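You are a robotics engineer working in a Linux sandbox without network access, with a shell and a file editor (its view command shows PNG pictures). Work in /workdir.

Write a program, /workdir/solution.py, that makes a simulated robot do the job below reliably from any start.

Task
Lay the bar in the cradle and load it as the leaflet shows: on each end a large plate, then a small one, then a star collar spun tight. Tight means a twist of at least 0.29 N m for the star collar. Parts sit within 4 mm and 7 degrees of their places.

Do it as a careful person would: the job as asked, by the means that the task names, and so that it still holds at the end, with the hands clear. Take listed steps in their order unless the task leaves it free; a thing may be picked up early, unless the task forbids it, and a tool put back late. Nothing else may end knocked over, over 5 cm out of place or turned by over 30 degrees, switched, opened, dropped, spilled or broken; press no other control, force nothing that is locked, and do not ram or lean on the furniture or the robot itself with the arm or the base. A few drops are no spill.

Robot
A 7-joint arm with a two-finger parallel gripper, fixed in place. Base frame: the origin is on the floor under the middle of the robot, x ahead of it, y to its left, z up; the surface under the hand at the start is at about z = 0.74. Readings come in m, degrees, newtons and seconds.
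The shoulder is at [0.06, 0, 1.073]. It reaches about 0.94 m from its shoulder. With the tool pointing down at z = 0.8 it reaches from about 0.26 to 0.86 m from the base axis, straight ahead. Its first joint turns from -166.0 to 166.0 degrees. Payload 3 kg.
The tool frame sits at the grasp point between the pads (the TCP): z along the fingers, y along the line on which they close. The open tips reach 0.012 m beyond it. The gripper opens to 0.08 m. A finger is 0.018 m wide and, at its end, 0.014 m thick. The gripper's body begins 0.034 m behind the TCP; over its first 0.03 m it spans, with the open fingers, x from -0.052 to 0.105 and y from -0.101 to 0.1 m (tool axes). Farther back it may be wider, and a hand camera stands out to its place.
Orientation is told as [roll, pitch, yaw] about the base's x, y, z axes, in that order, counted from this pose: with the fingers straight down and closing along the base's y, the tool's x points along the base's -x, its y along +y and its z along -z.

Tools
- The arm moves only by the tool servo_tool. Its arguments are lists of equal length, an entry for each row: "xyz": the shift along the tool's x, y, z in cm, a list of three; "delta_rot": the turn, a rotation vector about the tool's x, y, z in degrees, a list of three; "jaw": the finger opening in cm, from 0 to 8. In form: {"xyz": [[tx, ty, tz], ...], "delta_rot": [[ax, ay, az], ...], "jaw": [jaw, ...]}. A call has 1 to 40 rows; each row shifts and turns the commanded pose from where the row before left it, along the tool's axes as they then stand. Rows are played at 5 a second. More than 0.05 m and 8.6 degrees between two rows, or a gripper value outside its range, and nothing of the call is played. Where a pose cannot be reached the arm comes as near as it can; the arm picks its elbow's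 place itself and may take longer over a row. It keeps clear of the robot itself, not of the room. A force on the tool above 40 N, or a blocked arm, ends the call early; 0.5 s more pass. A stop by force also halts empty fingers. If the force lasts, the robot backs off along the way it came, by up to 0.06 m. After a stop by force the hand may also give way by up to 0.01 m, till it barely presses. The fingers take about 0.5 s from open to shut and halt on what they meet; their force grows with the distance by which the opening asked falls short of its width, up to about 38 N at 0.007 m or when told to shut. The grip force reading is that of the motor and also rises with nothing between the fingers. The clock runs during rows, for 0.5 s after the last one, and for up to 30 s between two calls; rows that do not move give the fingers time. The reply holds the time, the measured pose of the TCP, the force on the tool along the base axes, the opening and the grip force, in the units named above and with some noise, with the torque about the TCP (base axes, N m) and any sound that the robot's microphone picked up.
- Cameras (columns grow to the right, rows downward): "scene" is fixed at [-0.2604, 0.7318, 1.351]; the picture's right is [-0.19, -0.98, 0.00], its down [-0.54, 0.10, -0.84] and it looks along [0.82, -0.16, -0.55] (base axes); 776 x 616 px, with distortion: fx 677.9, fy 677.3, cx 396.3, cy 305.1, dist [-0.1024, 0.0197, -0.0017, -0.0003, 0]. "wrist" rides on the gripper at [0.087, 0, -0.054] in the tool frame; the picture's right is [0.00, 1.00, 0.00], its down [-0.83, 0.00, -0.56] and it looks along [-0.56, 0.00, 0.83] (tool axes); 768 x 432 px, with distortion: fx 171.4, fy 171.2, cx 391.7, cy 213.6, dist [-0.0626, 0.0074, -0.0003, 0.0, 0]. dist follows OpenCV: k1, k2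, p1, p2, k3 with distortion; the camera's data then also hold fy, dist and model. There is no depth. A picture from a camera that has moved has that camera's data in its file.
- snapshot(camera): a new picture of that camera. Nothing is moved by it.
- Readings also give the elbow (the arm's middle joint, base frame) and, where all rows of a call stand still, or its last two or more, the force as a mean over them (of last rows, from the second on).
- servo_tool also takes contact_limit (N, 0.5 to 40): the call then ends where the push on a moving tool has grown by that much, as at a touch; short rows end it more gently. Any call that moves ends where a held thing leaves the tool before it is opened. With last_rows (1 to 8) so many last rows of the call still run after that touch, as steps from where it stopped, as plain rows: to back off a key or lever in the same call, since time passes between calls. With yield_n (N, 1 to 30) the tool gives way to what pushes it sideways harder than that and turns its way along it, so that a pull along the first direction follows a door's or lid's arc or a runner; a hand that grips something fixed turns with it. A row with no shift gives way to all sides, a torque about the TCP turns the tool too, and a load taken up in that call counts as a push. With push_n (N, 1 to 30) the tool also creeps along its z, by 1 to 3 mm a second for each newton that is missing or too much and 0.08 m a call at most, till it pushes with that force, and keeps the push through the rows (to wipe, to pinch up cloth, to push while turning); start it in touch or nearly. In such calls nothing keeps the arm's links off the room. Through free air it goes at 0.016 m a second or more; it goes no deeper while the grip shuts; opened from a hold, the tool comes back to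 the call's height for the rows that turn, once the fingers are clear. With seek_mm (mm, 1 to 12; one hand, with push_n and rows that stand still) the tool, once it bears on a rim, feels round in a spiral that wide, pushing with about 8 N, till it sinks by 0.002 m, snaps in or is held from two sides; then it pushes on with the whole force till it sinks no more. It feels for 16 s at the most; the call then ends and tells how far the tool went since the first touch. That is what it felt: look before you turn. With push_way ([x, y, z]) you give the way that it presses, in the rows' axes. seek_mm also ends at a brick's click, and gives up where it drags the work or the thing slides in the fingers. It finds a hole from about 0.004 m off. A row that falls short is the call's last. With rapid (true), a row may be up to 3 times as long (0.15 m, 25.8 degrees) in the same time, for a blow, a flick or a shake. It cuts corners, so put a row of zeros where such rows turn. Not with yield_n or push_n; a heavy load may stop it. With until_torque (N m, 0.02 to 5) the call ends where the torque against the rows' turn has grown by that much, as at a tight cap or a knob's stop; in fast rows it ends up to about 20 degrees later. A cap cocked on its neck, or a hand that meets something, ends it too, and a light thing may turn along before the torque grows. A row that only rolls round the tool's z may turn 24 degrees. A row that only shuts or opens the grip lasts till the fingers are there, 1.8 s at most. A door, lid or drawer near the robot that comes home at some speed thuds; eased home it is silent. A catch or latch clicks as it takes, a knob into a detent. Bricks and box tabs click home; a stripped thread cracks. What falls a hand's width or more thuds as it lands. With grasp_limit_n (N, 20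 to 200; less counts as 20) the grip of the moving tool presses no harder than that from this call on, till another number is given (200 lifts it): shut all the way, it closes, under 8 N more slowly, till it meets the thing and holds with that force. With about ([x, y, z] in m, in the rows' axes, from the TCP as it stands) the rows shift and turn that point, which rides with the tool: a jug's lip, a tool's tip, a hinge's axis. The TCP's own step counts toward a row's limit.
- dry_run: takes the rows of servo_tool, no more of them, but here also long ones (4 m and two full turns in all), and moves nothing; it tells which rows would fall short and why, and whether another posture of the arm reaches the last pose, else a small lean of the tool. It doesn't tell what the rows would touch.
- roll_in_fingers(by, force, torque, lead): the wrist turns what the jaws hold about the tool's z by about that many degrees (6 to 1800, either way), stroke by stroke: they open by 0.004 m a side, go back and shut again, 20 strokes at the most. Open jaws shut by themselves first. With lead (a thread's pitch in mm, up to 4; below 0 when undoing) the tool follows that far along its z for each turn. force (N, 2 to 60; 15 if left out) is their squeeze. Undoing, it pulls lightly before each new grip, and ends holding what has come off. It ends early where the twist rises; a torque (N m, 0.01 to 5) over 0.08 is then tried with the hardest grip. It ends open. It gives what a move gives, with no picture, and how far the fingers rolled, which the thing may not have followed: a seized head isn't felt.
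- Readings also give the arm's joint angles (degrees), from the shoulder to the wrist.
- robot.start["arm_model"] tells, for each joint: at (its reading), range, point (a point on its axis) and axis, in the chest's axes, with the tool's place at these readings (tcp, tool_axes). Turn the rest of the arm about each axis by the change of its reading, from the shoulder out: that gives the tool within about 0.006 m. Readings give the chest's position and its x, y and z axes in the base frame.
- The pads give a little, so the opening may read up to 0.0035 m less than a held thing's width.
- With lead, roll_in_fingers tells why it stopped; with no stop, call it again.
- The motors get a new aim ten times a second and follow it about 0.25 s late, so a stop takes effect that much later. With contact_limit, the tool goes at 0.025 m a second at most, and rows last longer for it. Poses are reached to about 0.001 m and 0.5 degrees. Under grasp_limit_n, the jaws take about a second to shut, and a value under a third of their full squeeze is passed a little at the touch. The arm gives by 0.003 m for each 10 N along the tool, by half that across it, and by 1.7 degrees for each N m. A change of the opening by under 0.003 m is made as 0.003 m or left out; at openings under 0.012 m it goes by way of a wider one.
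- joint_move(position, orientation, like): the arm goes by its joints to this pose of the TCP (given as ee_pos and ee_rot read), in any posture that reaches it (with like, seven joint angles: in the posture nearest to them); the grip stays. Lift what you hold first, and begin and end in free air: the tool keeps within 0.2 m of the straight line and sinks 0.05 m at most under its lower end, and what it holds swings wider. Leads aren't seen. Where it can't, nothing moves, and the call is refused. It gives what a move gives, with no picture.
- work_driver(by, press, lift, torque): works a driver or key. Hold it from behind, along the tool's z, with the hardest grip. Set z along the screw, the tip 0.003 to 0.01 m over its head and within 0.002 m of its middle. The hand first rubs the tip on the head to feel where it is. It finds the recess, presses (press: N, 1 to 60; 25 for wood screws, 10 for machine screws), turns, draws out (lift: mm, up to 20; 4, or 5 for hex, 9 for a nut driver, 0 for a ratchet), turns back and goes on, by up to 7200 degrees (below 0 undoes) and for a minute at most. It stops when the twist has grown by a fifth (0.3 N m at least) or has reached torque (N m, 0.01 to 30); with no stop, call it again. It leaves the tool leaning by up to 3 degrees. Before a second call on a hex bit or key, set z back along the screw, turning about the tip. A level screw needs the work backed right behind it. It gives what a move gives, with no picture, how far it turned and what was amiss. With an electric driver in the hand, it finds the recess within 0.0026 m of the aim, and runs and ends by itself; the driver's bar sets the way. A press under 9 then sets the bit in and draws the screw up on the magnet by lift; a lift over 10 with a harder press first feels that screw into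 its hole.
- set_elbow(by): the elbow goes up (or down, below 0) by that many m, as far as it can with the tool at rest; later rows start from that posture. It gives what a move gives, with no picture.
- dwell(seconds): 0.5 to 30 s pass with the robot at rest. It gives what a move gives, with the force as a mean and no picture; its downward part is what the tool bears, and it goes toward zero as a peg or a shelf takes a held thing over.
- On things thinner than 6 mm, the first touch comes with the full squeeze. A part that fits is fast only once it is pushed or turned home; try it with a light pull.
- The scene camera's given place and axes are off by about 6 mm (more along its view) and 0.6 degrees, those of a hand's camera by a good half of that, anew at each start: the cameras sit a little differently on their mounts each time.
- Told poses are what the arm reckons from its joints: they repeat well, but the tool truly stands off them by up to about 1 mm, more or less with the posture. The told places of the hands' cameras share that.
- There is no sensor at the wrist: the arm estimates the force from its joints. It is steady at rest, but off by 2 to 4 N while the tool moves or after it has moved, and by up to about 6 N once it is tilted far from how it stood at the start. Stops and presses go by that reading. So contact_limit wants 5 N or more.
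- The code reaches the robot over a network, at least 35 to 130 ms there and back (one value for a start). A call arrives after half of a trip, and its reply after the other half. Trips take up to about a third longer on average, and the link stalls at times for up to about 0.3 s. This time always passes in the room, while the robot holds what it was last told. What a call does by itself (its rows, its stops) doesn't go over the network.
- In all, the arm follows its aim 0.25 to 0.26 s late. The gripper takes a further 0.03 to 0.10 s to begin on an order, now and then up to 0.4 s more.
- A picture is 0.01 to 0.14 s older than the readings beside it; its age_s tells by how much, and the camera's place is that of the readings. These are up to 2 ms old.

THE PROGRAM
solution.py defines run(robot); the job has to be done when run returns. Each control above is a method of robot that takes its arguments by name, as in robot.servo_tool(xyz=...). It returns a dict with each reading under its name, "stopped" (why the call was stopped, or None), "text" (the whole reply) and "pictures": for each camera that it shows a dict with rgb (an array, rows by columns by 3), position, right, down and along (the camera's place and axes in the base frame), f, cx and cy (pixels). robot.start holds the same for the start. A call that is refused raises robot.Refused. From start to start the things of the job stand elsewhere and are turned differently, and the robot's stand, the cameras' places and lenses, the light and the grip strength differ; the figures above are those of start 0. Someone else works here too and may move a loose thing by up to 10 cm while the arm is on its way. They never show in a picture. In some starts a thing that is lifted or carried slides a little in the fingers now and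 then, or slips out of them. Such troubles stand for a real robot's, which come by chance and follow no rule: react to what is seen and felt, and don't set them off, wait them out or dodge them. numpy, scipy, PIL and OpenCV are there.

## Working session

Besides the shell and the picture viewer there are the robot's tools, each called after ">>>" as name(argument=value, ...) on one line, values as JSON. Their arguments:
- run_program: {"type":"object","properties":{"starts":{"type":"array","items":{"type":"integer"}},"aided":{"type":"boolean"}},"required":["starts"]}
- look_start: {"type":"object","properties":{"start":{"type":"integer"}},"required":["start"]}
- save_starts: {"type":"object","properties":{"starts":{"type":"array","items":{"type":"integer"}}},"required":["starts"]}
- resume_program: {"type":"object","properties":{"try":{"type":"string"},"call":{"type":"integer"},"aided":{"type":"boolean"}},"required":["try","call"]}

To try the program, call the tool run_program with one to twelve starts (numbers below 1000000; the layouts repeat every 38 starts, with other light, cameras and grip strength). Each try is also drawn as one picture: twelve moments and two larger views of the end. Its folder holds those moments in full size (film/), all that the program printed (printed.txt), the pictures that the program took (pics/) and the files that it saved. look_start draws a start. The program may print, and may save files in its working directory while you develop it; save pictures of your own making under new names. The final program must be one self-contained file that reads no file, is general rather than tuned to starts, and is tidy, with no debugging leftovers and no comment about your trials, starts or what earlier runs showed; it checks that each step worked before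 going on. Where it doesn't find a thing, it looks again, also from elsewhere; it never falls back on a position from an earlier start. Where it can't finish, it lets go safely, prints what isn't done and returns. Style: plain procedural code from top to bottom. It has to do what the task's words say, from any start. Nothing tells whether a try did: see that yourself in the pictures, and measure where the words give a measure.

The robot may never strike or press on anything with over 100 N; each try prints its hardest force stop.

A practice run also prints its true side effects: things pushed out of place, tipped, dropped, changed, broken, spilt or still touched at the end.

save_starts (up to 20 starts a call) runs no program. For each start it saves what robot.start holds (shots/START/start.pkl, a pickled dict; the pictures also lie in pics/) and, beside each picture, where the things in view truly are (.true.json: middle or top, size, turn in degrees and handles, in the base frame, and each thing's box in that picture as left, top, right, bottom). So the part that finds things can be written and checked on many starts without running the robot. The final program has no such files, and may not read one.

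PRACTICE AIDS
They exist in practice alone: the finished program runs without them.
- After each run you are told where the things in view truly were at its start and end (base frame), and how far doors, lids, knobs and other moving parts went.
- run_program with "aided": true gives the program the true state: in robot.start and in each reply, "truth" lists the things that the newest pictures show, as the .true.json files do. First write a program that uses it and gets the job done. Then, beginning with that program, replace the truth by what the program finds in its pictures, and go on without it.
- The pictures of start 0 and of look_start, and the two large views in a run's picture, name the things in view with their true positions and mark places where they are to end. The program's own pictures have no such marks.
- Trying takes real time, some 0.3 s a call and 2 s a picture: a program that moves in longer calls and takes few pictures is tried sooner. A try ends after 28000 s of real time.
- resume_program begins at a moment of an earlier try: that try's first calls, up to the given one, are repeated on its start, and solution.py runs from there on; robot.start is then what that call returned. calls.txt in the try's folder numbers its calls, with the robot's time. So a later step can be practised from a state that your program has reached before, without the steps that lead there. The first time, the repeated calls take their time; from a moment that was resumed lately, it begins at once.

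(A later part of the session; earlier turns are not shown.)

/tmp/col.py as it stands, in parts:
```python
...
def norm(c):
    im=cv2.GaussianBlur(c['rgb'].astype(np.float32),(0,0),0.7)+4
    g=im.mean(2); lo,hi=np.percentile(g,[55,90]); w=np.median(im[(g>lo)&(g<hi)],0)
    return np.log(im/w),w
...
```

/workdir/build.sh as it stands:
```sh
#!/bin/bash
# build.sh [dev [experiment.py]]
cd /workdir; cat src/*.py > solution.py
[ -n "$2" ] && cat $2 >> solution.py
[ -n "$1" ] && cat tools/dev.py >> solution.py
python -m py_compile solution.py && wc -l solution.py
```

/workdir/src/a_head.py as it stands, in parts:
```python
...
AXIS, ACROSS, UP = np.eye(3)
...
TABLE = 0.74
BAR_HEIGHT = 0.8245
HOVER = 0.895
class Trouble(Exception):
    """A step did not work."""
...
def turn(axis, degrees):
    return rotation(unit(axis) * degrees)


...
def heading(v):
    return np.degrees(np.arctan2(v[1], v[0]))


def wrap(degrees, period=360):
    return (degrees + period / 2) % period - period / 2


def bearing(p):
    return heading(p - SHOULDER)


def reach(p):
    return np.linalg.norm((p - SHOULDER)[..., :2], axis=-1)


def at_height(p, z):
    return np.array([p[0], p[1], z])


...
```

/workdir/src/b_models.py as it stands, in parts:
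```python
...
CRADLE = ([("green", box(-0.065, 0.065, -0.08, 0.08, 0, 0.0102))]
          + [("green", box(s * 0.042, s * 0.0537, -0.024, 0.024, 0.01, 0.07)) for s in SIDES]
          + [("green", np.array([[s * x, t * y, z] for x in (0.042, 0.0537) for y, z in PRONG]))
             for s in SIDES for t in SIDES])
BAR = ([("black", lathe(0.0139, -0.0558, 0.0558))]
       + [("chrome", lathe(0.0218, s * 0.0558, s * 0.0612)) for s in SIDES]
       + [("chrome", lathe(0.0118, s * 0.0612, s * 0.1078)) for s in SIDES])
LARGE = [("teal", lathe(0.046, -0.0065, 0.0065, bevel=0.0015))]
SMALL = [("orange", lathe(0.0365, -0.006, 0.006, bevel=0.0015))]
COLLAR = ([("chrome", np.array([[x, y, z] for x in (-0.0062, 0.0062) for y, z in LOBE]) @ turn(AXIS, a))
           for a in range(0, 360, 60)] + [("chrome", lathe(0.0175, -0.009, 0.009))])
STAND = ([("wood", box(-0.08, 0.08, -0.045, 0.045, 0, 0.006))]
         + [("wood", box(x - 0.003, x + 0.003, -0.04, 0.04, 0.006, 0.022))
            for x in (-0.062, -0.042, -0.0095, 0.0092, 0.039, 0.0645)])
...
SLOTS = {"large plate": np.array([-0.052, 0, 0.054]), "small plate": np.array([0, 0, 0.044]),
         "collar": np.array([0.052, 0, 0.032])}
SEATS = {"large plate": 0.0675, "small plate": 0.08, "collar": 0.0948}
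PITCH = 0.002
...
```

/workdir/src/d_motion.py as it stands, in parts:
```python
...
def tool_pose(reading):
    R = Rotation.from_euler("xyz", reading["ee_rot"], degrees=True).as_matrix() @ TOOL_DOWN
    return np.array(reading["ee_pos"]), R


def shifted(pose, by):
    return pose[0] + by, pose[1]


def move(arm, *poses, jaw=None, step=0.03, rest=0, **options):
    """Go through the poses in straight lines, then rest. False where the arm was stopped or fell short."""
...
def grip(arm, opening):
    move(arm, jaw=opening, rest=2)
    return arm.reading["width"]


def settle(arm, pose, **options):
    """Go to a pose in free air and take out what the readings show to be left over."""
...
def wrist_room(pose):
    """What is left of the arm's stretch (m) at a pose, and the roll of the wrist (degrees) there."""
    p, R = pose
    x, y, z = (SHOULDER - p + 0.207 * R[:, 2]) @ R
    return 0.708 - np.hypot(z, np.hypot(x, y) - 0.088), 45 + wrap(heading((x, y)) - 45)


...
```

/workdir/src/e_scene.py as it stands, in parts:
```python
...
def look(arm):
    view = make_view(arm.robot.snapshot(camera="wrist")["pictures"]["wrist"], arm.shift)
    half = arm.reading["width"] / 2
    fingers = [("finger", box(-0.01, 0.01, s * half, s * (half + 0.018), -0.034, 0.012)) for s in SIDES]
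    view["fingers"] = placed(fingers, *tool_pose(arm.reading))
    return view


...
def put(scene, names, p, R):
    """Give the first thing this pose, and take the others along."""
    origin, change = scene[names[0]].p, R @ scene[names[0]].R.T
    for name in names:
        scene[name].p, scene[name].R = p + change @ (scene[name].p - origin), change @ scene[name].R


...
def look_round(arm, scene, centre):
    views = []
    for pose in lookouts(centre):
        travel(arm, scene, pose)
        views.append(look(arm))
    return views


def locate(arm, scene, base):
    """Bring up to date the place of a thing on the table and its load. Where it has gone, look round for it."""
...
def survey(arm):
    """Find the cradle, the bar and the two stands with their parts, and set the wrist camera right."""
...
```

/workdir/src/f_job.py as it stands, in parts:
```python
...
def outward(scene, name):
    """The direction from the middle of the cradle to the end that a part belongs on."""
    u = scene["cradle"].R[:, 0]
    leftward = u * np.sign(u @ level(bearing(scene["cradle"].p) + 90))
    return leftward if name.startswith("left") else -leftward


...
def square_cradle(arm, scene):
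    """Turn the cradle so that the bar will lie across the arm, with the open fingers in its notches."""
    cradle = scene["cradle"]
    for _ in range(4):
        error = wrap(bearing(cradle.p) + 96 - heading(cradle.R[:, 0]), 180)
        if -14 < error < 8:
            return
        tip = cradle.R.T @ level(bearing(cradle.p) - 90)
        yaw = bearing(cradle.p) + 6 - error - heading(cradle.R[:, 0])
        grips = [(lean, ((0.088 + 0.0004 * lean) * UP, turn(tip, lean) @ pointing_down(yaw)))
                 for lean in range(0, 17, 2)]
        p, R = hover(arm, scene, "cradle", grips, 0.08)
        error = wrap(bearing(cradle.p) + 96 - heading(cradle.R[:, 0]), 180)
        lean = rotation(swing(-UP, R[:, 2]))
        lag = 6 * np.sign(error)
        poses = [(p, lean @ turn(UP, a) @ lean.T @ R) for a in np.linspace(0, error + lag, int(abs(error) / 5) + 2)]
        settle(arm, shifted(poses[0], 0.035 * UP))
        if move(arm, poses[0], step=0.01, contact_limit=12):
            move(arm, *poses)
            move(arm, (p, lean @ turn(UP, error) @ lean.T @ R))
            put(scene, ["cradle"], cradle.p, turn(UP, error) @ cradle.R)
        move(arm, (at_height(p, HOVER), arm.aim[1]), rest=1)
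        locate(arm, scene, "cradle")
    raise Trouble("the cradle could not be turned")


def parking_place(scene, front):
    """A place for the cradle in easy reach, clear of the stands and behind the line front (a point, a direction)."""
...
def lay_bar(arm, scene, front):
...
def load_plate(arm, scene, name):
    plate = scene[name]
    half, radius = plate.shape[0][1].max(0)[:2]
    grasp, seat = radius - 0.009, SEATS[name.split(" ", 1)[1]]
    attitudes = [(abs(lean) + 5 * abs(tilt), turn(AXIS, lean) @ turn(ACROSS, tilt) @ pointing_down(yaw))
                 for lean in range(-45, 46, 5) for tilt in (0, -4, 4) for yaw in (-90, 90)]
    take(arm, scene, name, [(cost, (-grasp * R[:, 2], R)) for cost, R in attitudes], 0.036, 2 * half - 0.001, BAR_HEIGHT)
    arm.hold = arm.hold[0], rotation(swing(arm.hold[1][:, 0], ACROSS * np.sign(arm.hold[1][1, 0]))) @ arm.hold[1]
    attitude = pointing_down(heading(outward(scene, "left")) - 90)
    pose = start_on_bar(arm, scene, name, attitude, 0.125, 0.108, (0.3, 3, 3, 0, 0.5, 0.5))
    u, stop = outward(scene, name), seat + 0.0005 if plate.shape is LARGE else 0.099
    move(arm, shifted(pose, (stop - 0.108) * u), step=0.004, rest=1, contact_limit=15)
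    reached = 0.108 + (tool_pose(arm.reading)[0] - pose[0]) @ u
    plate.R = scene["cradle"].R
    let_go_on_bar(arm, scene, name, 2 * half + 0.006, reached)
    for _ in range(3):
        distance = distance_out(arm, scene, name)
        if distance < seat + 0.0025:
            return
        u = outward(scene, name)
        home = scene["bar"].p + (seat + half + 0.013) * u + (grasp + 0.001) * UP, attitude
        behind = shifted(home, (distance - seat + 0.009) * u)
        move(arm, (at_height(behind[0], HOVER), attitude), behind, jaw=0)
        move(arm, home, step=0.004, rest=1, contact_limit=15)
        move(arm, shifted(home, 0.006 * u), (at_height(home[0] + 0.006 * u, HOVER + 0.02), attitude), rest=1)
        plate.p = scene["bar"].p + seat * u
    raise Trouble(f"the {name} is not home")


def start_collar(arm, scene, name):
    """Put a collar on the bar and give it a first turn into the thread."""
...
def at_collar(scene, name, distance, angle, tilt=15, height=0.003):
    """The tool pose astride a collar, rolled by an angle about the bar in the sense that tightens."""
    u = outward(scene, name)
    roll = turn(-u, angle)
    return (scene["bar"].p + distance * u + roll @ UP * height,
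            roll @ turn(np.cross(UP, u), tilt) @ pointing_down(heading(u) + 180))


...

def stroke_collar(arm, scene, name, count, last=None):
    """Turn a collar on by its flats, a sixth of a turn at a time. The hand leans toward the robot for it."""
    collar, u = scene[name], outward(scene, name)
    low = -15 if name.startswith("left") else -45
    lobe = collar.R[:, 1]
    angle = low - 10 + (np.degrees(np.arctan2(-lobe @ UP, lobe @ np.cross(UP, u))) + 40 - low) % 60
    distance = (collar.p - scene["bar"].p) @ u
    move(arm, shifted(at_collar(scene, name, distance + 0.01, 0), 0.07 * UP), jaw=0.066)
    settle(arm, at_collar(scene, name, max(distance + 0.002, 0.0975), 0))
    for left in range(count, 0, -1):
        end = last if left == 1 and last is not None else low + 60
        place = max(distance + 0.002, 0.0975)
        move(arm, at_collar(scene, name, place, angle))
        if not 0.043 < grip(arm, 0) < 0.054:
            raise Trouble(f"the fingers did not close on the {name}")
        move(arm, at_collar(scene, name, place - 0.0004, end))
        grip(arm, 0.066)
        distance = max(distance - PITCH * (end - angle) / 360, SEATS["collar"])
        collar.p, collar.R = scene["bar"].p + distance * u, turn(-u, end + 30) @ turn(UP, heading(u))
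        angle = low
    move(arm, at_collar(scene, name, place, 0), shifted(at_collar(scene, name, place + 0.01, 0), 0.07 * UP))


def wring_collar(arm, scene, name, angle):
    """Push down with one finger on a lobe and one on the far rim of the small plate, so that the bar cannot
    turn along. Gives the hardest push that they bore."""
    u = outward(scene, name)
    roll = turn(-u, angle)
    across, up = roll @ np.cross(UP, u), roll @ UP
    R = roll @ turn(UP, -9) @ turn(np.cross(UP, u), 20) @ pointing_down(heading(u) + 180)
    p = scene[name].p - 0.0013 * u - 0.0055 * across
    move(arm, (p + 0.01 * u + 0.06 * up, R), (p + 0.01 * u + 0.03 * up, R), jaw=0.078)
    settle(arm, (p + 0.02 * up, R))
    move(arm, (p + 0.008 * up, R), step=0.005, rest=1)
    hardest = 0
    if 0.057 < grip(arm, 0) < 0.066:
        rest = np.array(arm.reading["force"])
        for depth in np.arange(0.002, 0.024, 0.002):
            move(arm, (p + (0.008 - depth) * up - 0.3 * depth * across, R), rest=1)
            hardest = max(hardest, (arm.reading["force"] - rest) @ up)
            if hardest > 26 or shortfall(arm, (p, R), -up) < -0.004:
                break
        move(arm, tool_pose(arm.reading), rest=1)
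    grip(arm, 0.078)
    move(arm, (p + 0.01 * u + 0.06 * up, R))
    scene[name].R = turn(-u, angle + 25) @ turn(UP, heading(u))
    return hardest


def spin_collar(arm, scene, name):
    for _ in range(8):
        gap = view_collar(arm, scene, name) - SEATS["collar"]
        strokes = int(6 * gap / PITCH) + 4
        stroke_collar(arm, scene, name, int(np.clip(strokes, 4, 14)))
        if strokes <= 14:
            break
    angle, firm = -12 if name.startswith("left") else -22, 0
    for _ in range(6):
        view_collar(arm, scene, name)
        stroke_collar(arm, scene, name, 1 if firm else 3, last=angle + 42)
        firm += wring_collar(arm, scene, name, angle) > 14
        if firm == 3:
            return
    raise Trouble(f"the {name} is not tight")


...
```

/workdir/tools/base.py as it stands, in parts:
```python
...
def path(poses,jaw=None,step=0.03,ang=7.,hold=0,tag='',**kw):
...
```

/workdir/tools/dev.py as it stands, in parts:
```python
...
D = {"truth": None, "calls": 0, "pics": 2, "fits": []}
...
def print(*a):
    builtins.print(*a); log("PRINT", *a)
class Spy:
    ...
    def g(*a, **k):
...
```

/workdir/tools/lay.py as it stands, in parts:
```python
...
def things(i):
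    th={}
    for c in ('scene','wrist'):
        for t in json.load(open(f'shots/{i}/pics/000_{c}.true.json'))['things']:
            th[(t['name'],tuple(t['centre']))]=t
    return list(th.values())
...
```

```bash
cd /workdir && ls runs/025_start37 runs/024_start37 runs/021_start37; grep -h "##" runs/025_start37/*.txt | cut -c1-220 | tail -60; grep -n "def rep" runs/025_start37/solution.py; sed -n '/def rep/,+3p' runs/025_start37/solution.py
```

```text
runs/021_start37:
calls.txt
film
film.png
log.txt
pics
printed.txt
solution.py

runs/024_start37:
calls.txt
film
film.png
log.txt
pics
printed.txt
solution.py

runs/025_start37:
calls.txt
film
film.png
log.txt
pics
printed.txt
solution.py
   ## w0.062 tq 0.08 Fz -0.3 Fax -0.3 Flat -1.0 ax 0.3 lat 15.1 z -0.3 w 0.0616 0.1 bar [0.8, 0.85] col [0.8, 0.85] sm [0.782, 0.866] lg [0.771, 0.877]
   ## w0.058 tq 0.09 Fz 0.2 Fax -0.1 Flat -3.3 ax 0.1 lat 14.6 z -0.6 w 0.058 1.2 bar [0.8, 0.85] col [0.8, 0.85] sm [0.782, 0.866] lg [0.771, 0.877]
   ## w0.055 tq -0.04 Fz 0.5 Fax 0.4 Flat -4.0 ax 0.1 lat 13.1 z -0.8 w 0.0556 2.2 bar [0.8, 0.85] col [0.8, 0.85] sm [0.782, 0.866] lg [0.771, 0.877]
   ## w0.052 tq 0.08 Fz 0.7 Fax 1.1 Flat -7.7 ax 0.1 lat 12.1 z -0.9 w 0.053 4.1 bar [0.8, 0.85] col [0.8, 0.85] sm [0.782, 0.866] lg [0.771, 0.877]
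   ## w0.049 tq 0.06 Fz 0.5 Fax 1.0 Flat -11.5 ax 0.0 lat 11.5 z -1.0 w 0.0512 5.9 bar [0.8, 0.85] col [0.8, 0.85] sm [0.782, 0.866] lg [0.771, 0.877]
   ## w0.046 tq 0.18 Fz 1.3 Fax 2.0 Flat -16.0 ax 0.1 lat 10.2 z -1.1 w 0.0489 7.3 bar [0.8, 0.85] col [0.8, 0.85] sm [0.782, 0.866] lg [0.771, 0.877]
   ## diff at tq 0.08 Fz -1.0 Fax -0.3 Flat 0.0 ax 93.8 lat -6.9 z 6.5 w 0.0785 0.1 bar [0.8, 0.85] col [0.8, 0.85] sm [0.782, 0.866] lg [0.771, 0.877]
   ## diff shut tq 0.20 Fz -0.4 Fax -0.9 Flat -1.8 ax 94.3 lat -7.0 z 6.9 w 0.0627 28.9 bar [0.8, 0.85] col [0.8, 0.85] sm [0.784, 0.866] lg [0.771, 0.876]
   ## push2 tq 0.21 Fz 3.4 Fax -1.0 Flat -3.1 ax 94.3 lat -7.0 z 6.8 w 0.0627 29.5 bar [0.8, 0.85] col [0.8, 0.85] sm [0.784, 0.866] lg [0.771, 0.876]
   ## push4 tq 0.18 Fz 5.5 Fax 0.1 Flat -2.5 ax 94.2 lat -7.1 z 6.1 w 0.0627 29.0 bar [0.8, 0.85] col [0.801, 0.849] sm [0.785, 0.865] lg [0.772, 0.876]
   ## push6 tq 0.03 Fz 8.8 Fax 0.1 Flat -2.3 ax 94.4 lat -7.0 z 5.3 w 0.0624 28.8 bar [0.8, 0.85] col [0.8, 0.849] sm [0.786, 0.864] lg [0.772, 0.876]
   ## push8 tq 0.00 Fz 10.9 Fax 0.4 Flat -3.0 ax 94.3 lat -7.0 z 4.6 w 0.0624 29.2 bar [0.8, 0.85] col [0.8, 0.85] sm [0.786, 0.864] lg [0.772, 0.876]
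   ## push10 tq 0.00 Fz 14.1 Fax 0.9 Flat -4.0 ax 94.4 lat -6.9 z 4.0 w 0.0624 28.8 bar [0.8, 0.85] col [0.799, 0.85] sm [0.786, 0.864] lg [0.772, 0.875]
   ## push12 tq 0.00 Fz 15.8 Fax -0.2 Flat -2.4 ax 94.5 lat -6.9 z 3.5 w 0.0621 28.9 bar [0.8, 0.849] col [0.799, 0.851] sm [0.786, 0.864] lg [0.773, 0.875]
   ## push14 tq -0.01 Fz 17.9 Fax 0.3 Flat -2.4 ax 94.5 lat -6.9 z 2.9 w 0.0621 28.6 bar [0.8, 0.849] col [0.798, 0.851] sm [0.787, 0.863] lg [0.773, 0.875]
   ## push16 tq 0.35 Fz 12.7 Fax 1.0 Flat 0.5 ax 95.0 lat -6.0 z -1.6 w 0.0616 29.2 bar [0.8, 0.85] col [0.796, 0.853] sm [0.786, 0.864] lg [0.772, 0.876]
   ## push18 tq 0.34 Fz 14.6 Fax 1.6 Flat -1.3 ax 95.0 lat -6.0 z -1.8 w 0.0616 28.9 bar [0.8, 0.85] col [0.796, 0.853] sm [0.786, 0.864] lg [0.772, 0.876]
   ## push20 tq 0.28 Fz 11.1 Fax 0.8 Flat 3.5 ax 95.2 lat -5.9 z -5.9 w 0.0598 29.3 bar [0.799, 0.85] col [0.794, 0.856] sm [0.785, 0.865] lg [0.771, 0.877]
   ## up tq -0.03 Fz -0.6 Fax -0.5 Flat 0.1 ax 103.9 lat -18.5 z 57.5 w 0.0777 0.1 bar [0.8, 0.85] col [0.794, 0.856] sm [0.785, 0.865] lg [0.771, 0.877]
   ## diff at tq 0.21 Fz -0.8 Fax 0.9 Flat -0.7 ax 93.5 lat -5.7 z 7.7 w 0.0777 0.1 bar [0.8, 0.85] col [0.794, 0.856] sm [0.785, 0.865] lg [0.771, 0.877]
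   ## diff shut tq 0.20 Fz 1.1 Fax 0.4 Flat -3.6 ax 94.3 lat -6.2 z 8.9 w 0.0595 28.8 bar [0.798, 0.851] col [0.793, 0.857] sm [0.783, 0.867] lg [0.769, 0.879]
   ## push2 tq 0.18 Fz 5.4 Fax 0.2 Flat -5.8 ax 94.3 lat -6.1 z 8.9 w 0.0595 29.1 bar [0.798, 0.851] col [0.793, 0.857] sm [0.783, 0.867] lg [0.769, 0.879]
   ## push4 tq 0.13 Fz 8.6 Fax 0.6 Flat -2.8 ax 94.3 lat -6.2 z 8.9 w 0.0595 28.8 bar [0.799, 0.851] col [0.793, 0.857] sm [0.783, 0.867] lg [0.769, 0.879]
   ## push6 tq 0.19 Fz 12.2 Fax -1.0 Flat -2.3 ax 94.3 lat -6.2 z 8.8 w 0.0595 28.7 bar [0.799, 0.851] col [0.793, 0.857] sm [0.783, 0.867] lg [0.769, 0.879]
   ## push8 tq 0.18 Fz 16.3 Fax -1.2 Flat -3.9 ax 94.3 lat -6.2 z 8.8 w 0.0595 28.9 bar [0.799, 0.851] col [0.793, 0.857] sm [0.783, 0.867] lg [0.769, 0.879]
   ## push10 tq 0.32 Fz 19.2 Fax -1.7 Flat -2.2 ax 94.4 lat -6.4 z 8.6 w 0.0595 28.6 bar [0.799, 0.851] col [0.793, 0.857] sm [0.783, 0.866] lg [0.769, 0.879]
   ## push12 tq 0.27 Fz 22.9 Fax -1.2 Flat -2.2 ax 94.7 lat -6.4 z 7.7 w 0.0595 29.2 bar [0.799, 0.851] col [0.793, 0.857] sm [0.783, 0.867] lg [0.769, 0.879]
   ## push14 tq 0.33 Fz 25.1 Fax 0.0 Flat -1.8 ax 94.8 lat -6.3 z 7.3 w 0.0595 29.2 bar [0.799, 0.851] col [0.793, 0.857] sm [0.783, 0.867] lg [0.769, 0.879]
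   ## push16 tq 0.49 Fz 26.4 Fax 0.5 Flat 0.2 ax 94.7 lat -6.0 z 7.3 w 0.0595 29.1 bar [0.799, 0.851] col [0.793, 0.857] sm [0.783, 0.867] lg [0.769, 0.879]
   ## push18 tq 0.48 Fz 28.6 Fax 1.7 Flat -0.6 ax 95.0 lat -5.7 z 6.2 w 0.0598 28.8 bar [0.798, 0.852] col [0.793, 0.857] sm [0.783, 0.867] lg [0.769, 0.879]
   ## up tq -0.09 Fz 0.5 Fax -0.9 Flat 0.0 ax 103.3 lat -5.7 z 59.3 w 0.0777 0.1 bar [0.799, 0.85] col [0.794, 0.856] sm [0.785, 0.865] lg [0.771, 0.877]
   ## diff at tq 0.03 Fz -0.7 Fax 0.0 Flat 0.3 ax 93.5 lat -5.2 z 7.7 w 0.0777 0.0 bar [0.799, 0.85] col [0.794, 0.856] sm [0.785, 0.865] lg [0.771, 0.877]
   ## diff shut tq 0.28 Fz 2.2 Fax 0.6 Flat -5.0 ax 94.1 lat -5.9 z 9.0 w 0.0598 29.0 bar [0.798, 0.851] col [0.793, 0.857] sm [0.783, 0.867] lg [0.769, 0.879]
   ## push2 tq 0.28 Fz 5.9 Fax -0.7 Flat -4.4 ax 94.1 lat -5.9 z 9.0 w 0.0598 28.3 bar [0.799, 0.851] col [0.793, 0.857] sm [0.783, 0.867] lg [0.769, 0.879]
   ## push4 tq 0.31 Fz 9.3 Fax 0.5 Flat -4.5 ax 94.2 lat -5.9 z 8.9 w 0.0598 29.2 bar [0.799, 0.851] col [0.793, 0.857] sm [0.783, 0.867] lg [0.769, 0.879]
   ## push6 tq 0.35 Fz 12.7 Fax -0.7 Flat -4.1 ax 94.1 lat -6.0 z 8.9 w 0.0598 29.0 bar [0.799, 0.851] col [0.793, 0.857] sm [0.783, 0.867] lg [0.769, 0.879]
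   ## push8 tq 0.36 Fz 16.7 Fax -0.8 Flat -5.8 ax 94.1 lat -6.0 z 8.9 w 0.0598 29.1 bar [0.799, 0.851] col [0.793, 0.857] sm [0.783, 0.867] lg [0.769, 0.879]
   ## push10 tq 0.43 Fz 20.2 Fax -1.1 Flat -3.9 ax 94.1 lat -6.2 z 8.7 w 0.0598 29.0 bar [0.799, 0.851] col [0.793, 0.857] sm [0.784, 0.866] lg [0.769, 0.878]
   ## push12 tq 0.44 Fz 24.3 Fax -1.3 Flat -5.2 ax 94.2 lat -6.2 z 8.6 w 0.0598 29.5 bar [0.799, 0.851] col [0.793, 0.857] sm [0.784, 0.866] lg [0.77, 0.878]
   ## push14 tq 0.50 Fz 28.0 Fax -2.7 Flat -4.2 ax 94.3 lat -6.3 z 8.5 w 0.0598 29.0 bar [0.799, 0.851] col [0.793, 0.856] sm [0.784, 0.866] lg [0.77, 0.878]
   ## up tq 0.18 Fz -0.3 Fax -0.8 Flat -0.5 ax 103.8 lat -5.8 z 59.1 w 0.0777 0.0 bar [0.8, 0.85] col [0.794, 0.856] sm [0.785, 0.865] lg [0.771, 0.877]
   ## diff at tq 0.04 Fz 0.8 Fax 0.3 Flat -0.6 ax 93.6 lat -3.5 z 8.9 w 0.0777 0.0 bar [0.8, 0.85] col [0.794, 0.856] sm [0.785, 0.865] lg [0.771, 0.877]
   ## diff shut tq 0.11 Fz 0.5 Fax 1.8 Flat -0.6 ax 93.9 lat -3.8 z 9.1 w 0.0627 29.1 bar [0.8, 0.85] col [0.794, 0.856] sm [0.785, 0.865] lg [0.771, 0.876]
   ## push2 tq 0.12 Fz 3.3 Fax 1.9 Flat 2.2 ax 94.0 lat -4.0 z 9.3 w 0.0627 29.2 bar [0.8, 0.85] col [0.794, 0.856] sm [0.785, 0.864] lg [0.772, 0.876]
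   ## push4 tq 0.08 Fz 7.4 Fax 1.8 Flat 0.8 ax 94.0 lat -4.0 z 9.3 w 0.0627 28.9 bar [0.8, 0.85] col [0.794, 0.856] sm [0.785, 0.864] lg [0.772, 0.876]
   ## push6 tq 0.07 Fz 10.4 Fax 1.9 Flat 3.5 ax 94.0 lat -4.1 z 9.3 w 0.0627 28.9 bar [0.8, 0.85] col [0.794, 0.856] sm [0.785, 0.864] lg [0.772, 0.876]
   ## push8 tq 0.12 Fz 13.1 Fax 0.9 Flat 4.3 ax 94.3 lat -4.3 z 9.1 w 0.0627 29.1 bar [0.8, 0.85] col [0.794, 0.856] sm [0.785, 0.864] lg [0.772, 0.876]
   ## push10 tq 0.08 Fz 15.8 Fax 1.4 Flat 4.8 ax 94.4 lat -4.3 z 8.3 w 0.0624 29.0 bar [0.8, 0.85] col [0.794, 0.856] sm [0.785, 0.864] lg [0.772, 0.876]
   ## push12 tq 0.01 Fz 17.6 Fax 0.8 Flat 8.5 ax 94.5 lat -4.5 z 7.9 w 0.0624 29.0 bar [0.8, 0.85] col [0.794, 0.856] sm [0.785, 0.864] lg [0.772, 0.876]
   ## push14 tq -0.11 Fz 20.9 Fax 2.3 Flat 8.2 ax 94.6 lat -4.7 z 7.0 w 0.0627 28.9 bar [0.8, 0.85] col [0.794, 0.856] sm [0.786, 0.864] lg [0.772, 0.876]
   ## push16 tq -0.03 Fz 23.4 Fax 1.8 Flat 10.0 ax 94.6 lat -4.8 z 6.7 w 0.0629 28.7 bar [0.8, 0.85] col [0.794, 0.856] sm [0.786, 0.864] lg [0.772, 0.876]
   ## push18 tq 0.17 Fz 13.9 Fax 3.9 Flat 11.0 ax 96.6 lat -6.8 z -0.9 w 0.0621 29.0 bar [0.8, 0.85] col [0.794, 0.856] sm [0.785, 0.865] lg [0.771, 0.877]
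   ## push20 tq 0.24 Fz 14.3 Fax 4.4 Flat 11.1 ax 96.6 lat -6.8 z -1.1 w 0.0621 29.5 bar [0.8, 0.85] col [0.794, 0.856] sm [0.785, 0.865] lg [0.771, 0.877]
   ## push22 tq 0.40 Fz 16.9 Fax 4.3 Flat 12.8 ax 96.6 lat -6.8 z -1.4 w 0.0621 28.8 bar [0.799, 0.85] col [0.793, 0.856] sm [0.785, 0.865] lg [0.771, 0.877]
   ## up tq 0.13 Fz 0.4 Fax 0.3 Flat -1.3 ax 104.1 lat 4.7 z 60.2 w 0.078 0.2 bar [0.799, 0.85] col [0.793, 0.856] sm [0.784, 0.865] lg [0.77, 0.877]
86:    def rep(tag,r):
    def rep(tag,r):
        p,R=pose(); d=p-c
        F=np.array(r.get('mean force',r['force']))
        print('   ##',tag,'tq %.2f'%(np.array(r['wrist_torque'])@u),'Fz %.1f Fax %.1f Flat %.1f'%(F[2],F@u,F@np.cross(UP,u)),'ax %.1f lat %.1f z %.1f'%(d@u*1e3,d@np.cross(UP,u)*1e3,d[2]*1e3),'w',r['width'],r['grip_force'],'bar',find('bar',c)[1]['foot_top_z'],'col',find('collar',c+u*.1)[1]['foot_top_z'],'sm',find('small',c+u*.1)[1]['foot_top_z'],'lg',find('large',c+u*.1)[1]['foot_top_z'])
```

```bash
cd /workdir && cat tools/lay.py tools/data.py; cat > /tmp/park.py <<'E'
import sys; sys.path.insert(0,'tools')
from lay import *
import glob
for f in sorted(glob.glob('src/*.py')): exec(open(f).read())
def scene_of(i):
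    T=things(i); g=lambda n:[t for t in T if n in t['name']]
    c=g('cradle')[0]; b=g('bar')[0]; sc={}
    sc['cradle']=SimpleNamespace(shape=CRADLE,p=at_height(c['centre'],TABLE),R=turn(UP,c['yaw']),on=None)
    sc['bar']=SimpleNamespace(shape=BAR,p=np.array(b['centre']),R=turn(UP,b['yaw']+90),on=None)
    for side,l in zip(('right','left'),sorted(g('large'),key=lambda t:bearing(np.array(t['centre'])))):
        L=np.array(l['centre']); s=min(g('small'),key=lambda s:np.linalg.norm(np.array(s['centre'])-L)); Sm=np.array(s['centre'])
        R=turn(UP,heading(Sm-L)); p=at_height(Sm,TABLE)
        sc[f"{side} stand"] = SimpleNamespace(shape=STAND, p=p, R=R, on=None)
        for kind, shape in (("large plate", LARGE), ("small plate", SMALL), ("collar", COLLAR)):
            sc[f"{side} {kind}"] = SimpleNamespace(shape=shape, p=p + R @ SLOTS[kind], R=R, on=f"{side} stand")
    return sc
if __name__=='__main__':
  for i in range(38):
    sc=scene_of(i); front=sc['bar'].p,sc['bar'].R[:,0]; c=sc['cradle']; r0=reach(c.p)
    c.R=turn(UP,bearing(c.p)+94); c.p=parking_place(sc,front); sc['bar'].p=at_height(c.p,BAR_HEIGHT)
    out=[]
    for name,sg in (('right collar',1),('left collar',-1)):
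        out.append(max(a for a in range(0,60) if wrist_room(at_collar(sc,name,0.11,sg*a))[0]>0.005))
    print(i,'%.2f -> %.2f'%(r0,reach(c.p)),'skew %.0f'%wrap(heading(c.R[:,0])-bearing(c.p)-90,180),out,[round(np.linalg.norm((sc[s+' large plate'].p-c.p)[:2]),2) for s in ('right','left')])
E
python /tmp/park.py
```

```text
import json, numpy as np, cv2
def things(i):
    th={}
    for c in ('scene','wrist'):
        for t in json.load(open(f'shots/{i}/pics/000_{c}.true.json'))['things']:
            th[(t['name'],tuple(t['centre']))]=t
    return list(th.values())
def h(d): return np.array([np.cos(np.radians(d)),np.sin(np.radians(d))])
if __name__=='__main__':
  for i in range(38):
    T=things(i); g=lambda n:[t for t in T if n in t['name']]
    c=g('cradle')[0]; C=np.array(c['centre'][:2]); b=g('bar')[0]; B=np.array(b['centre'][:2]); ub=h(b['yaw']+90)
    s=np.clip((C-B)@ub,-.108,.108); db=np.linalg.norm(B+s*ub-C)
    o=f"{i:2d} r{np.hypot(C[0]-.06,C[1]):.2f} az{np.degrees(np.arctan2(C[1],C[0]-.06)):4.0f} cyaw{c['yaw']%180:4.0f} baryaw{(b['yaw']+90)%180:4.0f} dbar {db:.3f}"
    for l in g('leaflet'):
        n=h(l['yaw']+90); n*=np.sign(n@C); L=np.array(l['centre'][:2]); o+=f" leaf yaw{l['yaw']%180:4.0f} gap {(L-C)@n-0.0965:.3f} along {(L-C)@h(l['yaw']):.2f}"
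    for l in g('large'): o+=f" L{np.linalg.norm(np.array(l['centre'][:2])-C):.2f}"
    print(o)
import sys,glob,pickle; sys.path.insert(0,'tools')
from cam import *; from lay import things as things0
STARTS=[0,1,2,3,4,5,6,7,8,10,16,17]
def dataset(s):
    d=f'runs/026_start{s}'; tags=pickle.load(open(d+'/tags.pkl','rb'))
    fs=sorted(glob.glob(d+'/pics/*wrist.png'))[1:]
    T={}
    for t in things0(s): T[(t['name'],tuple(t['centre']))]=t
    for x in tags:
        for t in (x[2]['things'] if isinstance(x[2],dict) else x[2]): T[(t['name'],tuple(t['centre']))]=t
    return [(x[0],load(f)) for x,f in zip(tags,fs)], list(T.values()), load(d+'/pics/000_scene.png'), load(d+'/pics/000_wrist.png')
0 0.78 -> 0.70 skew 8 [14, 25] [np.float64(0.26), np.float64(0.26)]
1 0.69 -> 0.66 skew 4 [26, 31] [np.float64(0.28), np.float64(0.26)]
2 0.68 -> 0.65 skew 4 [30, 36] [np.float64(0.22), np.float64(0.37)]
3 0.66 -> 0.63 skew 4 [35, 40] [np.float64(0.37), np.float64(0.21)]
4 0.74 -> 0.68 skew 4 [21, 27] [np.float64(0.22), np.float64(0.25)]
5 0.76 -> 0.67 skew 4 [23, 28] [np.float64(0.19), np.float64(0.31)]
6 0.68 -> 0.65 skew 3 [30, 34] [np.float64(0.19), np.float64(0.25)]
7 0.78 -> 0.68 skew 4 [21, 26] [np.float64(0.23), np.float64(0.21)]
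8 0.73 -> 0.68 skew 4 [21, 26] [np.float64(0.24), np.float64(0.33)]
9 0.72 -> 0.67 skew 4 [23, 28] [np.float64(0.28), np.float64(0.22)]
10 0.82 -> 0.71 skew 8 [10, 21] [np.float64(0.19), np.float64(0.22)]
11 0.71 -> 0.68 skew 3 [22, 26] [np.float64(0.2), np.float64(0.25)]
12 0.75 -> 0.68 skew 4 [21, 27] [np.float64(0.27), np.float64(0.27)]
13 0.70 -> 0.67 skew 4 [25, 30] [np.float64(0.21), np.float64(0.24)]
14 0.71 -> 0.67 skew 4 [23, 28] [np.float64(0.23), np.float64(0.2)]
15 0.66 -> 0.63 skew 2 [35, 38] [np.float64(0.19), np.float64(0.24)]
16 0.71 -> 0.67 skew 4 [23, 28] [np.float64(0.23), np.float64(0.25)]
17 0.77 -> 0.68 skew 4 [21, 26] [np.float64(0.21), np.float64(0.25)]
18 0.79 -> 0.68 skew 4 [21, 26] [np.float64(0.21), np.float64(0.31)]
19 0.77 -> 0.70 skew 8 [12, 24] [np.float64(0.3), np.float64(0.18)]
20 0.72 -> 0.68 skew -0 [24, 24] [np.float64(0.2), np.float64(0.23)]
21 0.65 -> 0.62 skew 4 [38, 43] [np.float64(0.21), np.float64(0.3)]
22 0.60 -> 0.57 skew 2 [51, 54] [np.float64(0.19), np.float64(0.29)]
23 0.57 -> 0.54 skew 4 [59, 59] [np.float64(0.22), np.float64(0.34)]
24 0.73 -> 0.68 skew 3 [21, 26] [np.float64(0.19), np.float64(0.32)]
25 0.76 -> 0.68 skew 5 [21, 28] [np.float64(0.27), np.float64(0.19)]
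26 0.63 -> 0.60 skew 4 [43, 48] [np.float64(0.21), np.float64(0.29)]
27 0.65 -> 0.62 skew 4 [36, 41] [np.float64(0.23), np.float64(0.31)]
28 0.74 -> 0.68 skew 4 [21, 26] [np.float64(0.2), np.float64(0.25)]
29 0.63 -> 0.60 skew 3 [44, 48] [np.float64(0.19), np.float64(0.29)]
30 0.76 -> 0.68 skew 6 [19, 27] [np.float64(0.34), np.float64(0.22)]
31 0.69 -> 0.66 skew 3 [28, 32] [np.float64(0.2), np.float64(0.39)]
32 0.66 -> 0.63 skew 4 [34, 39] [np.float64(0.23), np.float64(0.32)]
33 0.72 -> 0.68 skew 4 [21, 26] [np.float64(0.31), np.float64(0.24)]
34 0.74 -> 0.68 skew 4 [21, 26] [np.float64(0.24), np.float64(0.21)]
35 0.70 -> 0.71 skew -0 [17, 17] [np.float64(0.23), np.float64(0.33)]
36 0.69 -> 0.66 skew 4 [26, 31] [np.float64(0.34), np.float64(0.19)]
37 0.66 -> 0.63 skew 2 [35, 37] [np.float64(0.19), np.float64(0.2)]
```

```bash
cd /workdir && for d in runs/026_* runs/015_* runs/031*; do echo $d $(stat -c %y $d/solution.py | cut -c12-19) $(stat -c %y $d/calls.txt | cut -c12-19) $(stat -c %y $d/film.png | cut -c12-19) $(tail -1 $d/calls.txt); done; grep -l -i "left the tool\|slip\|thud\|leaves" runs/*/log.txt runs/*/printed.txt; grep -h -i "left the tool\|slip\|thud\|leaves" runs/*/log.txt runs/*/printed.txt | cut -c1-330
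```

```text
runs/026_start0 12:50:06 00:00:00 00:00:00 41 57.5 s servo_tool
runs/026_start1 12:50:37 00:00:00 00:00:00 37 50.4 s servo_tool
runs/026_start10 12:50:14 00:00:00 00:00:00 37 55.9 s servo_tool
runs/026_start16 12:50:33 00:00:00 00:00:00 37 49.5 s servo_tool
runs/026_start17 12:50:10 00:00:00 00:00:00 37 62.2 s servo_tool
runs/026_start2 12:49:27 00:00:00 00:00:00 41 64.2 s servo_tool
runs/026_start3 12:50:37 00:00:00 00:00:00 41 55.3 s servo_tool
runs/026_start4 12:50:11 00:00:00 00:00:00 37 50.6 s servo_tool
runs/026_start5 12:49:26 00:00:00 00:00:00 37 62.5 s servo_tool
runs/026_start6 12:50:35 00:00:00 00:00:00 37 50.3 s servo_tool
runs/026_start7 12:49:24 00:00:00 00:00:00 37 64.8 s servo_tool
runs/026_start8 12:49:24 00:00:00 00:00:00 37 55.2 s servo_tool
runs/015_start21 10:39:42 00:00:00 00:00:00 233 442.7 s snapshot
runs/015_start37 10:39:41 00:00:00 00:00:00 233 449.4 s snapshot
runs/031_start37 13:49:24 00:00:00 00:00:00 229 388.3 s servo_tool
runs/014_start21/log.txt
runs/008_start1/printed.txt
runs/013_start1/printed.txt
insert t 56.1 p [0.5999, 0.3728, 0.853] rot [0.1, -0.2, 44.6] F [-0.7, 1.1, 0.7] T [0.0, -0.15, -0.14] w 0.0 g 31.8 STOP stopped in row 4: the held thing left the tool; the commanded pose is now the measured one
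lift t 29.1 p [0.2337, 0.6275, 0.9228] rot [-0.3, 0.0, 57.1] F [0.5, -0.4, -1.2] T [0.24, -0.07, -0.01] w 0.0 g 26.1 q [78.4, 27.2, -4.2, 103.3, 2.1, 49.6, 16.1] STOP stopped in row 4: the held thing left the tool; the commanded pose is now the measured one
      >> joints allow a turn about the tool's z of: [130.0, -260.0] | stopped in row 4: the held thing left the tool; the commanded pose is now the measured one
      >> heard: thud
```

```bash
cd /workdir && python - <<'E'
import re
s=open('src/f_job.py').read()
# spanner
old=s[s.index("        lag = 6 * np.sign(error)"):s.index("        move(arm, (at_height(p, HOVER), arm.aim[1]), rest=1)\n        locate(arm, scene, \"cradle\")\n    raise Trouble(\"the cradle could not be turned\")")]
new='''        lag = 7 * np.sign(error)
        poses = [(p, lean @ turn(UP, a) @ lean.T @ R) for a in np.linspace(0, error + lag, int(abs(error) / 2.2) + 4)]
        settle(arm, shifted(poses[0], 0.035 * UP))
        if move(arm, poses[0], step=0.01, contact_limit=12):
            move(arm, *poses)
            turned = heading(arm.aim[1][:, 1]) - heading(R[:, 1]) - lag
            move(arm, (p, lean @ turn(UP, turned) @ lean.T @ R), step=0.002)
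            put(scene, ["cradle"], cradle.p, turn(UP, turned) @ cradle.R)
'''
s=s.replace(old,new)
s=s.replace("(seat + half + 0.013) * u","(seat + half + 0.0105) * u").replace("(distance - seat + 0.009) * u","(distance - seat + 0.011) * u").replace("shifted(home, 0.006 * u), (at_height(home[0] + 0.006 * u,","shifted(home, 0.008 * u), (at_height(home[0] + 0.008 * u,")
old=s[s.index("def stroke_collar"):s.index("def wring_collar")]
new='''def stroke_range(scene, name):
    """The sixth of a turn, most nearly upright, through which the arm can roll the hand about a collar."""
    away = 1 if name.startswith("right") else -1
    far = next((a for a in range(30, 0, -2) if wrist_room(at_collar(scene, name, 0.11, away * a))[0] > 0.005), 0)
    return sorted((away * far, away * (far - 60)))


def stroke_collar(arm, scene, name, count, last=None):
    """Turn a collar on by its flats, a sixth of a turn at a time. The last stroke may end at another angle."""
    collar, u = scene[name], outward(scene, name)
    low, high = stroke_range(scene, name)
    lobe = collar.R[:, 1]
    angle = low + (np.degrees(np.arctan2(-lobe @ UP, lobe @ np.cross(UP, u))) + 30 - low) % 60
    distance = max((collar.p - scene["bar"].p) @ u, SEATS["collar"])
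    move(arm, shifted(at_collar(scene, name, distance + 0.01, 0), 0.07 * UP), jaw=0.066)
    if not settle(arm, at_collar(scene, name, distance + 0.0065, 0), contact_limit=15):
        raise Trouble(f"the fingers met something on their way to the {name}")
    for left in range(count, 0, -1):
        end = low + (last - low) % 60 if left == 1 and last is not None else high
        move(arm, at_collar(scene, name, distance + 0.0065, angle))
        if not 0.043 < grip(arm, 0) < 0.054:
            raise Trouble(f"the fingers did not close on the {name}")
        distance = max(distance - PITCH * (end - angle) / 360, SEATS["collar"])
        move(arm, at_collar(scene, name, distance + 0.0065, end))
        grip(arm, 0.066)
        collar.p, collar.R = scene["bar"].p + distance * u, turn(-u, end + 30) @ turn(UP, heading(u))
        angle = low
    move(arm, at_collar(scene, name, distance + 0.0065, 0), shifted(at_collar(scene, name, distance + 0.015, 0), 0.07 * UP))


'''
s=s.replace(old,new)
s=s.replace('''    angle, firm = -12 if name.startswith("left") else -22, 0
''','''    angle, firm = min(-12, stroke_range(scene, name)[1] - 30), 0
''')
s=s.replace("stroke_collar(arm, scene, name, 1 if firm else 3, last=angle + 42)","stroke_collar(arm, scene, name, 2 if firm else 3, last=angle + 42)")
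open('src/f_job.py','w').write(s)
E
sed -n '/^def wring_collar/,$p' src/f_job.py
```

```text
def wring_collar(arm, scene, name, angle):
    """Push down with one finger on a lobe and one on the far rim of the small plate, so that the bar cannot
    turn along. Gives the hardest push that they bore."""
    u = outward(scene, name)
    roll = turn(-u, angle)
    across, up = roll @ np.cross(UP, u), roll @ UP
    R = roll @ turn(UP, -9) @ turn(np.cross(UP, u), 20) @ pointing_down(heading(u) + 180)
    p = scene[name].p - 0.0013 * u - 0.0055 * across
    move(arm, (p + 0.01 * u + 0.06 * up, R), (p + 0.01 * u + 0.03 * up, R), jaw=0.078)
    settle(arm, (p + 0.02 * up, R))
    move(arm, (p + 0.008 * up, R), step=0.005, rest=1)
    hardest = 0
    if 0.057 < grip(arm, 0) < 0.066:
        rest = np.array(arm.reading["force"])
        for depth in np.arange(0.002, 0.024, 0.002):
            move(arm, (p + (0.008 - depth) * up - 0.3 * depth * across, R), rest=1)
            hardest = max(hardest, (arm.reading["force"] - rest) @ up)
            if hardest > 26 or shortfall(arm, (p, R), -up) < -0.004:
                break
        move(arm, tool_pose(arm.reading), rest=1)
    grip(arm, 0.078)
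    move(arm, (p + 0.01 * u + 0.06 * up, R))
    scene[name].R = turn(-u, angle + 25) @ turn(UP, heading(u))
    return hardest


def spin_collar(arm, scene, name):
    for _ in range(8):
        gap = view_collar(arm, scene, name) - SEATS["collar"]
        strokes = int(6 * gap / PITCH) + 4
        stroke_collar(arm, scene, name, int(np.clip(strokes, 4, 14)))
        if strokes <= 14:
            break
    angle, firm = min(-12, stroke_range(scene, name)[1] - 30), 0
    for _ in range(6):
        view_collar(arm, scene, name)
        stroke_collar(arm, scene, name, 2 if firm else 3, last=angle + 42)
        firm += wring_collar(arm, scene, name, angle) > 14
        if firm == 3:
            return
    raise Trouble(f"the {name} is not tight")


def run(robot):
    arm = SimpleNamespace(robot=robot, reading=robot.start, aim=tool_pose(robot.start), jaw=0.08,
                          shift=np.zeros(3), hold=None)
    scene = survey(arm)
    front = scene["bar"].p, scene["bar"].R[:, 0]
    square_cradle(arm, scene)
    lay_bar(arm, scene, front)
    for kind in ("large plate", "small plate"):
        for side in ("right", "left"):
            load_plate(arm, scene, f"{side} {kind}")
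    for side in ("right", "left"):
        start_collar(arm, scene, f"{side} collar")
        spin_collar(arm, scene, f"{side} collar")
    move(arm, (at_height(arm.aim[0], 1.0), arm.aim[1]))
```

```bash
cd /workdir && python - <<'E'
s=open('src/f_job.py').read()
s=s.replace('''    angle, firm = min(-12, stroke_range(scene, name)[1] - 30), 0
''','''    angle, firm = np.mean(stroke_range(scene, name)), 0
''').replace("hardest > 26","hardest > 21")
open('src/f_job.py','w').write(s)
E
cat > tools/exp_batch.py <<'E'


def experiment(robot):
    arm = SimpleNamespace(robot=robot, reading=robot.start, aim=tool_pose(robot.start), jaw=0.08,
                          shift=np.zeros(3), hold=None)
    scene = survey(arm)
    front = scene["bar"].p, scene["bar"].R[:, 0]
    try:
        square_cradle(arm, scene)
        lay_bar(arm, scene, front)
        for kind in ("large plate", "small plate"):
            for side in ("right", "left"):
                load_plate(arm, scene, f"{side} {kind}")
        for side in ("right", "left"):
            start_collar(arm, scene, f"{side} collar")
            spin_collar(arm, scene, f"{side} collar")
        move(arm, (at_height(arm.aim[0], 1.0), arm.aim[1]))
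        print("DONE")
    except Trouble as t:
        print("TROUBLE", t)
        p = arm.aim[0]
        pickle.dump(({k: v for k, v in vars(arm).items() if k not in ("robot", "reading")}, (scene,)), open("state_%d.pkl" % D["calls"], "wb"))
        if arm.reading["width"] < 0.004 or "on" in str(t):
            move(arm, (at_height(p, 0.93), arm.aim[1]), jaw=0.08 if arm.reading["width"] < 0.004 else None)
            look(arm)
            for t in scene.values():
                if t.on == "hand": t.on = None
            look_round(arm, scene, p)
E
./build.sh dev tools/exp_batch.py
```

```text
948 solution.py
```

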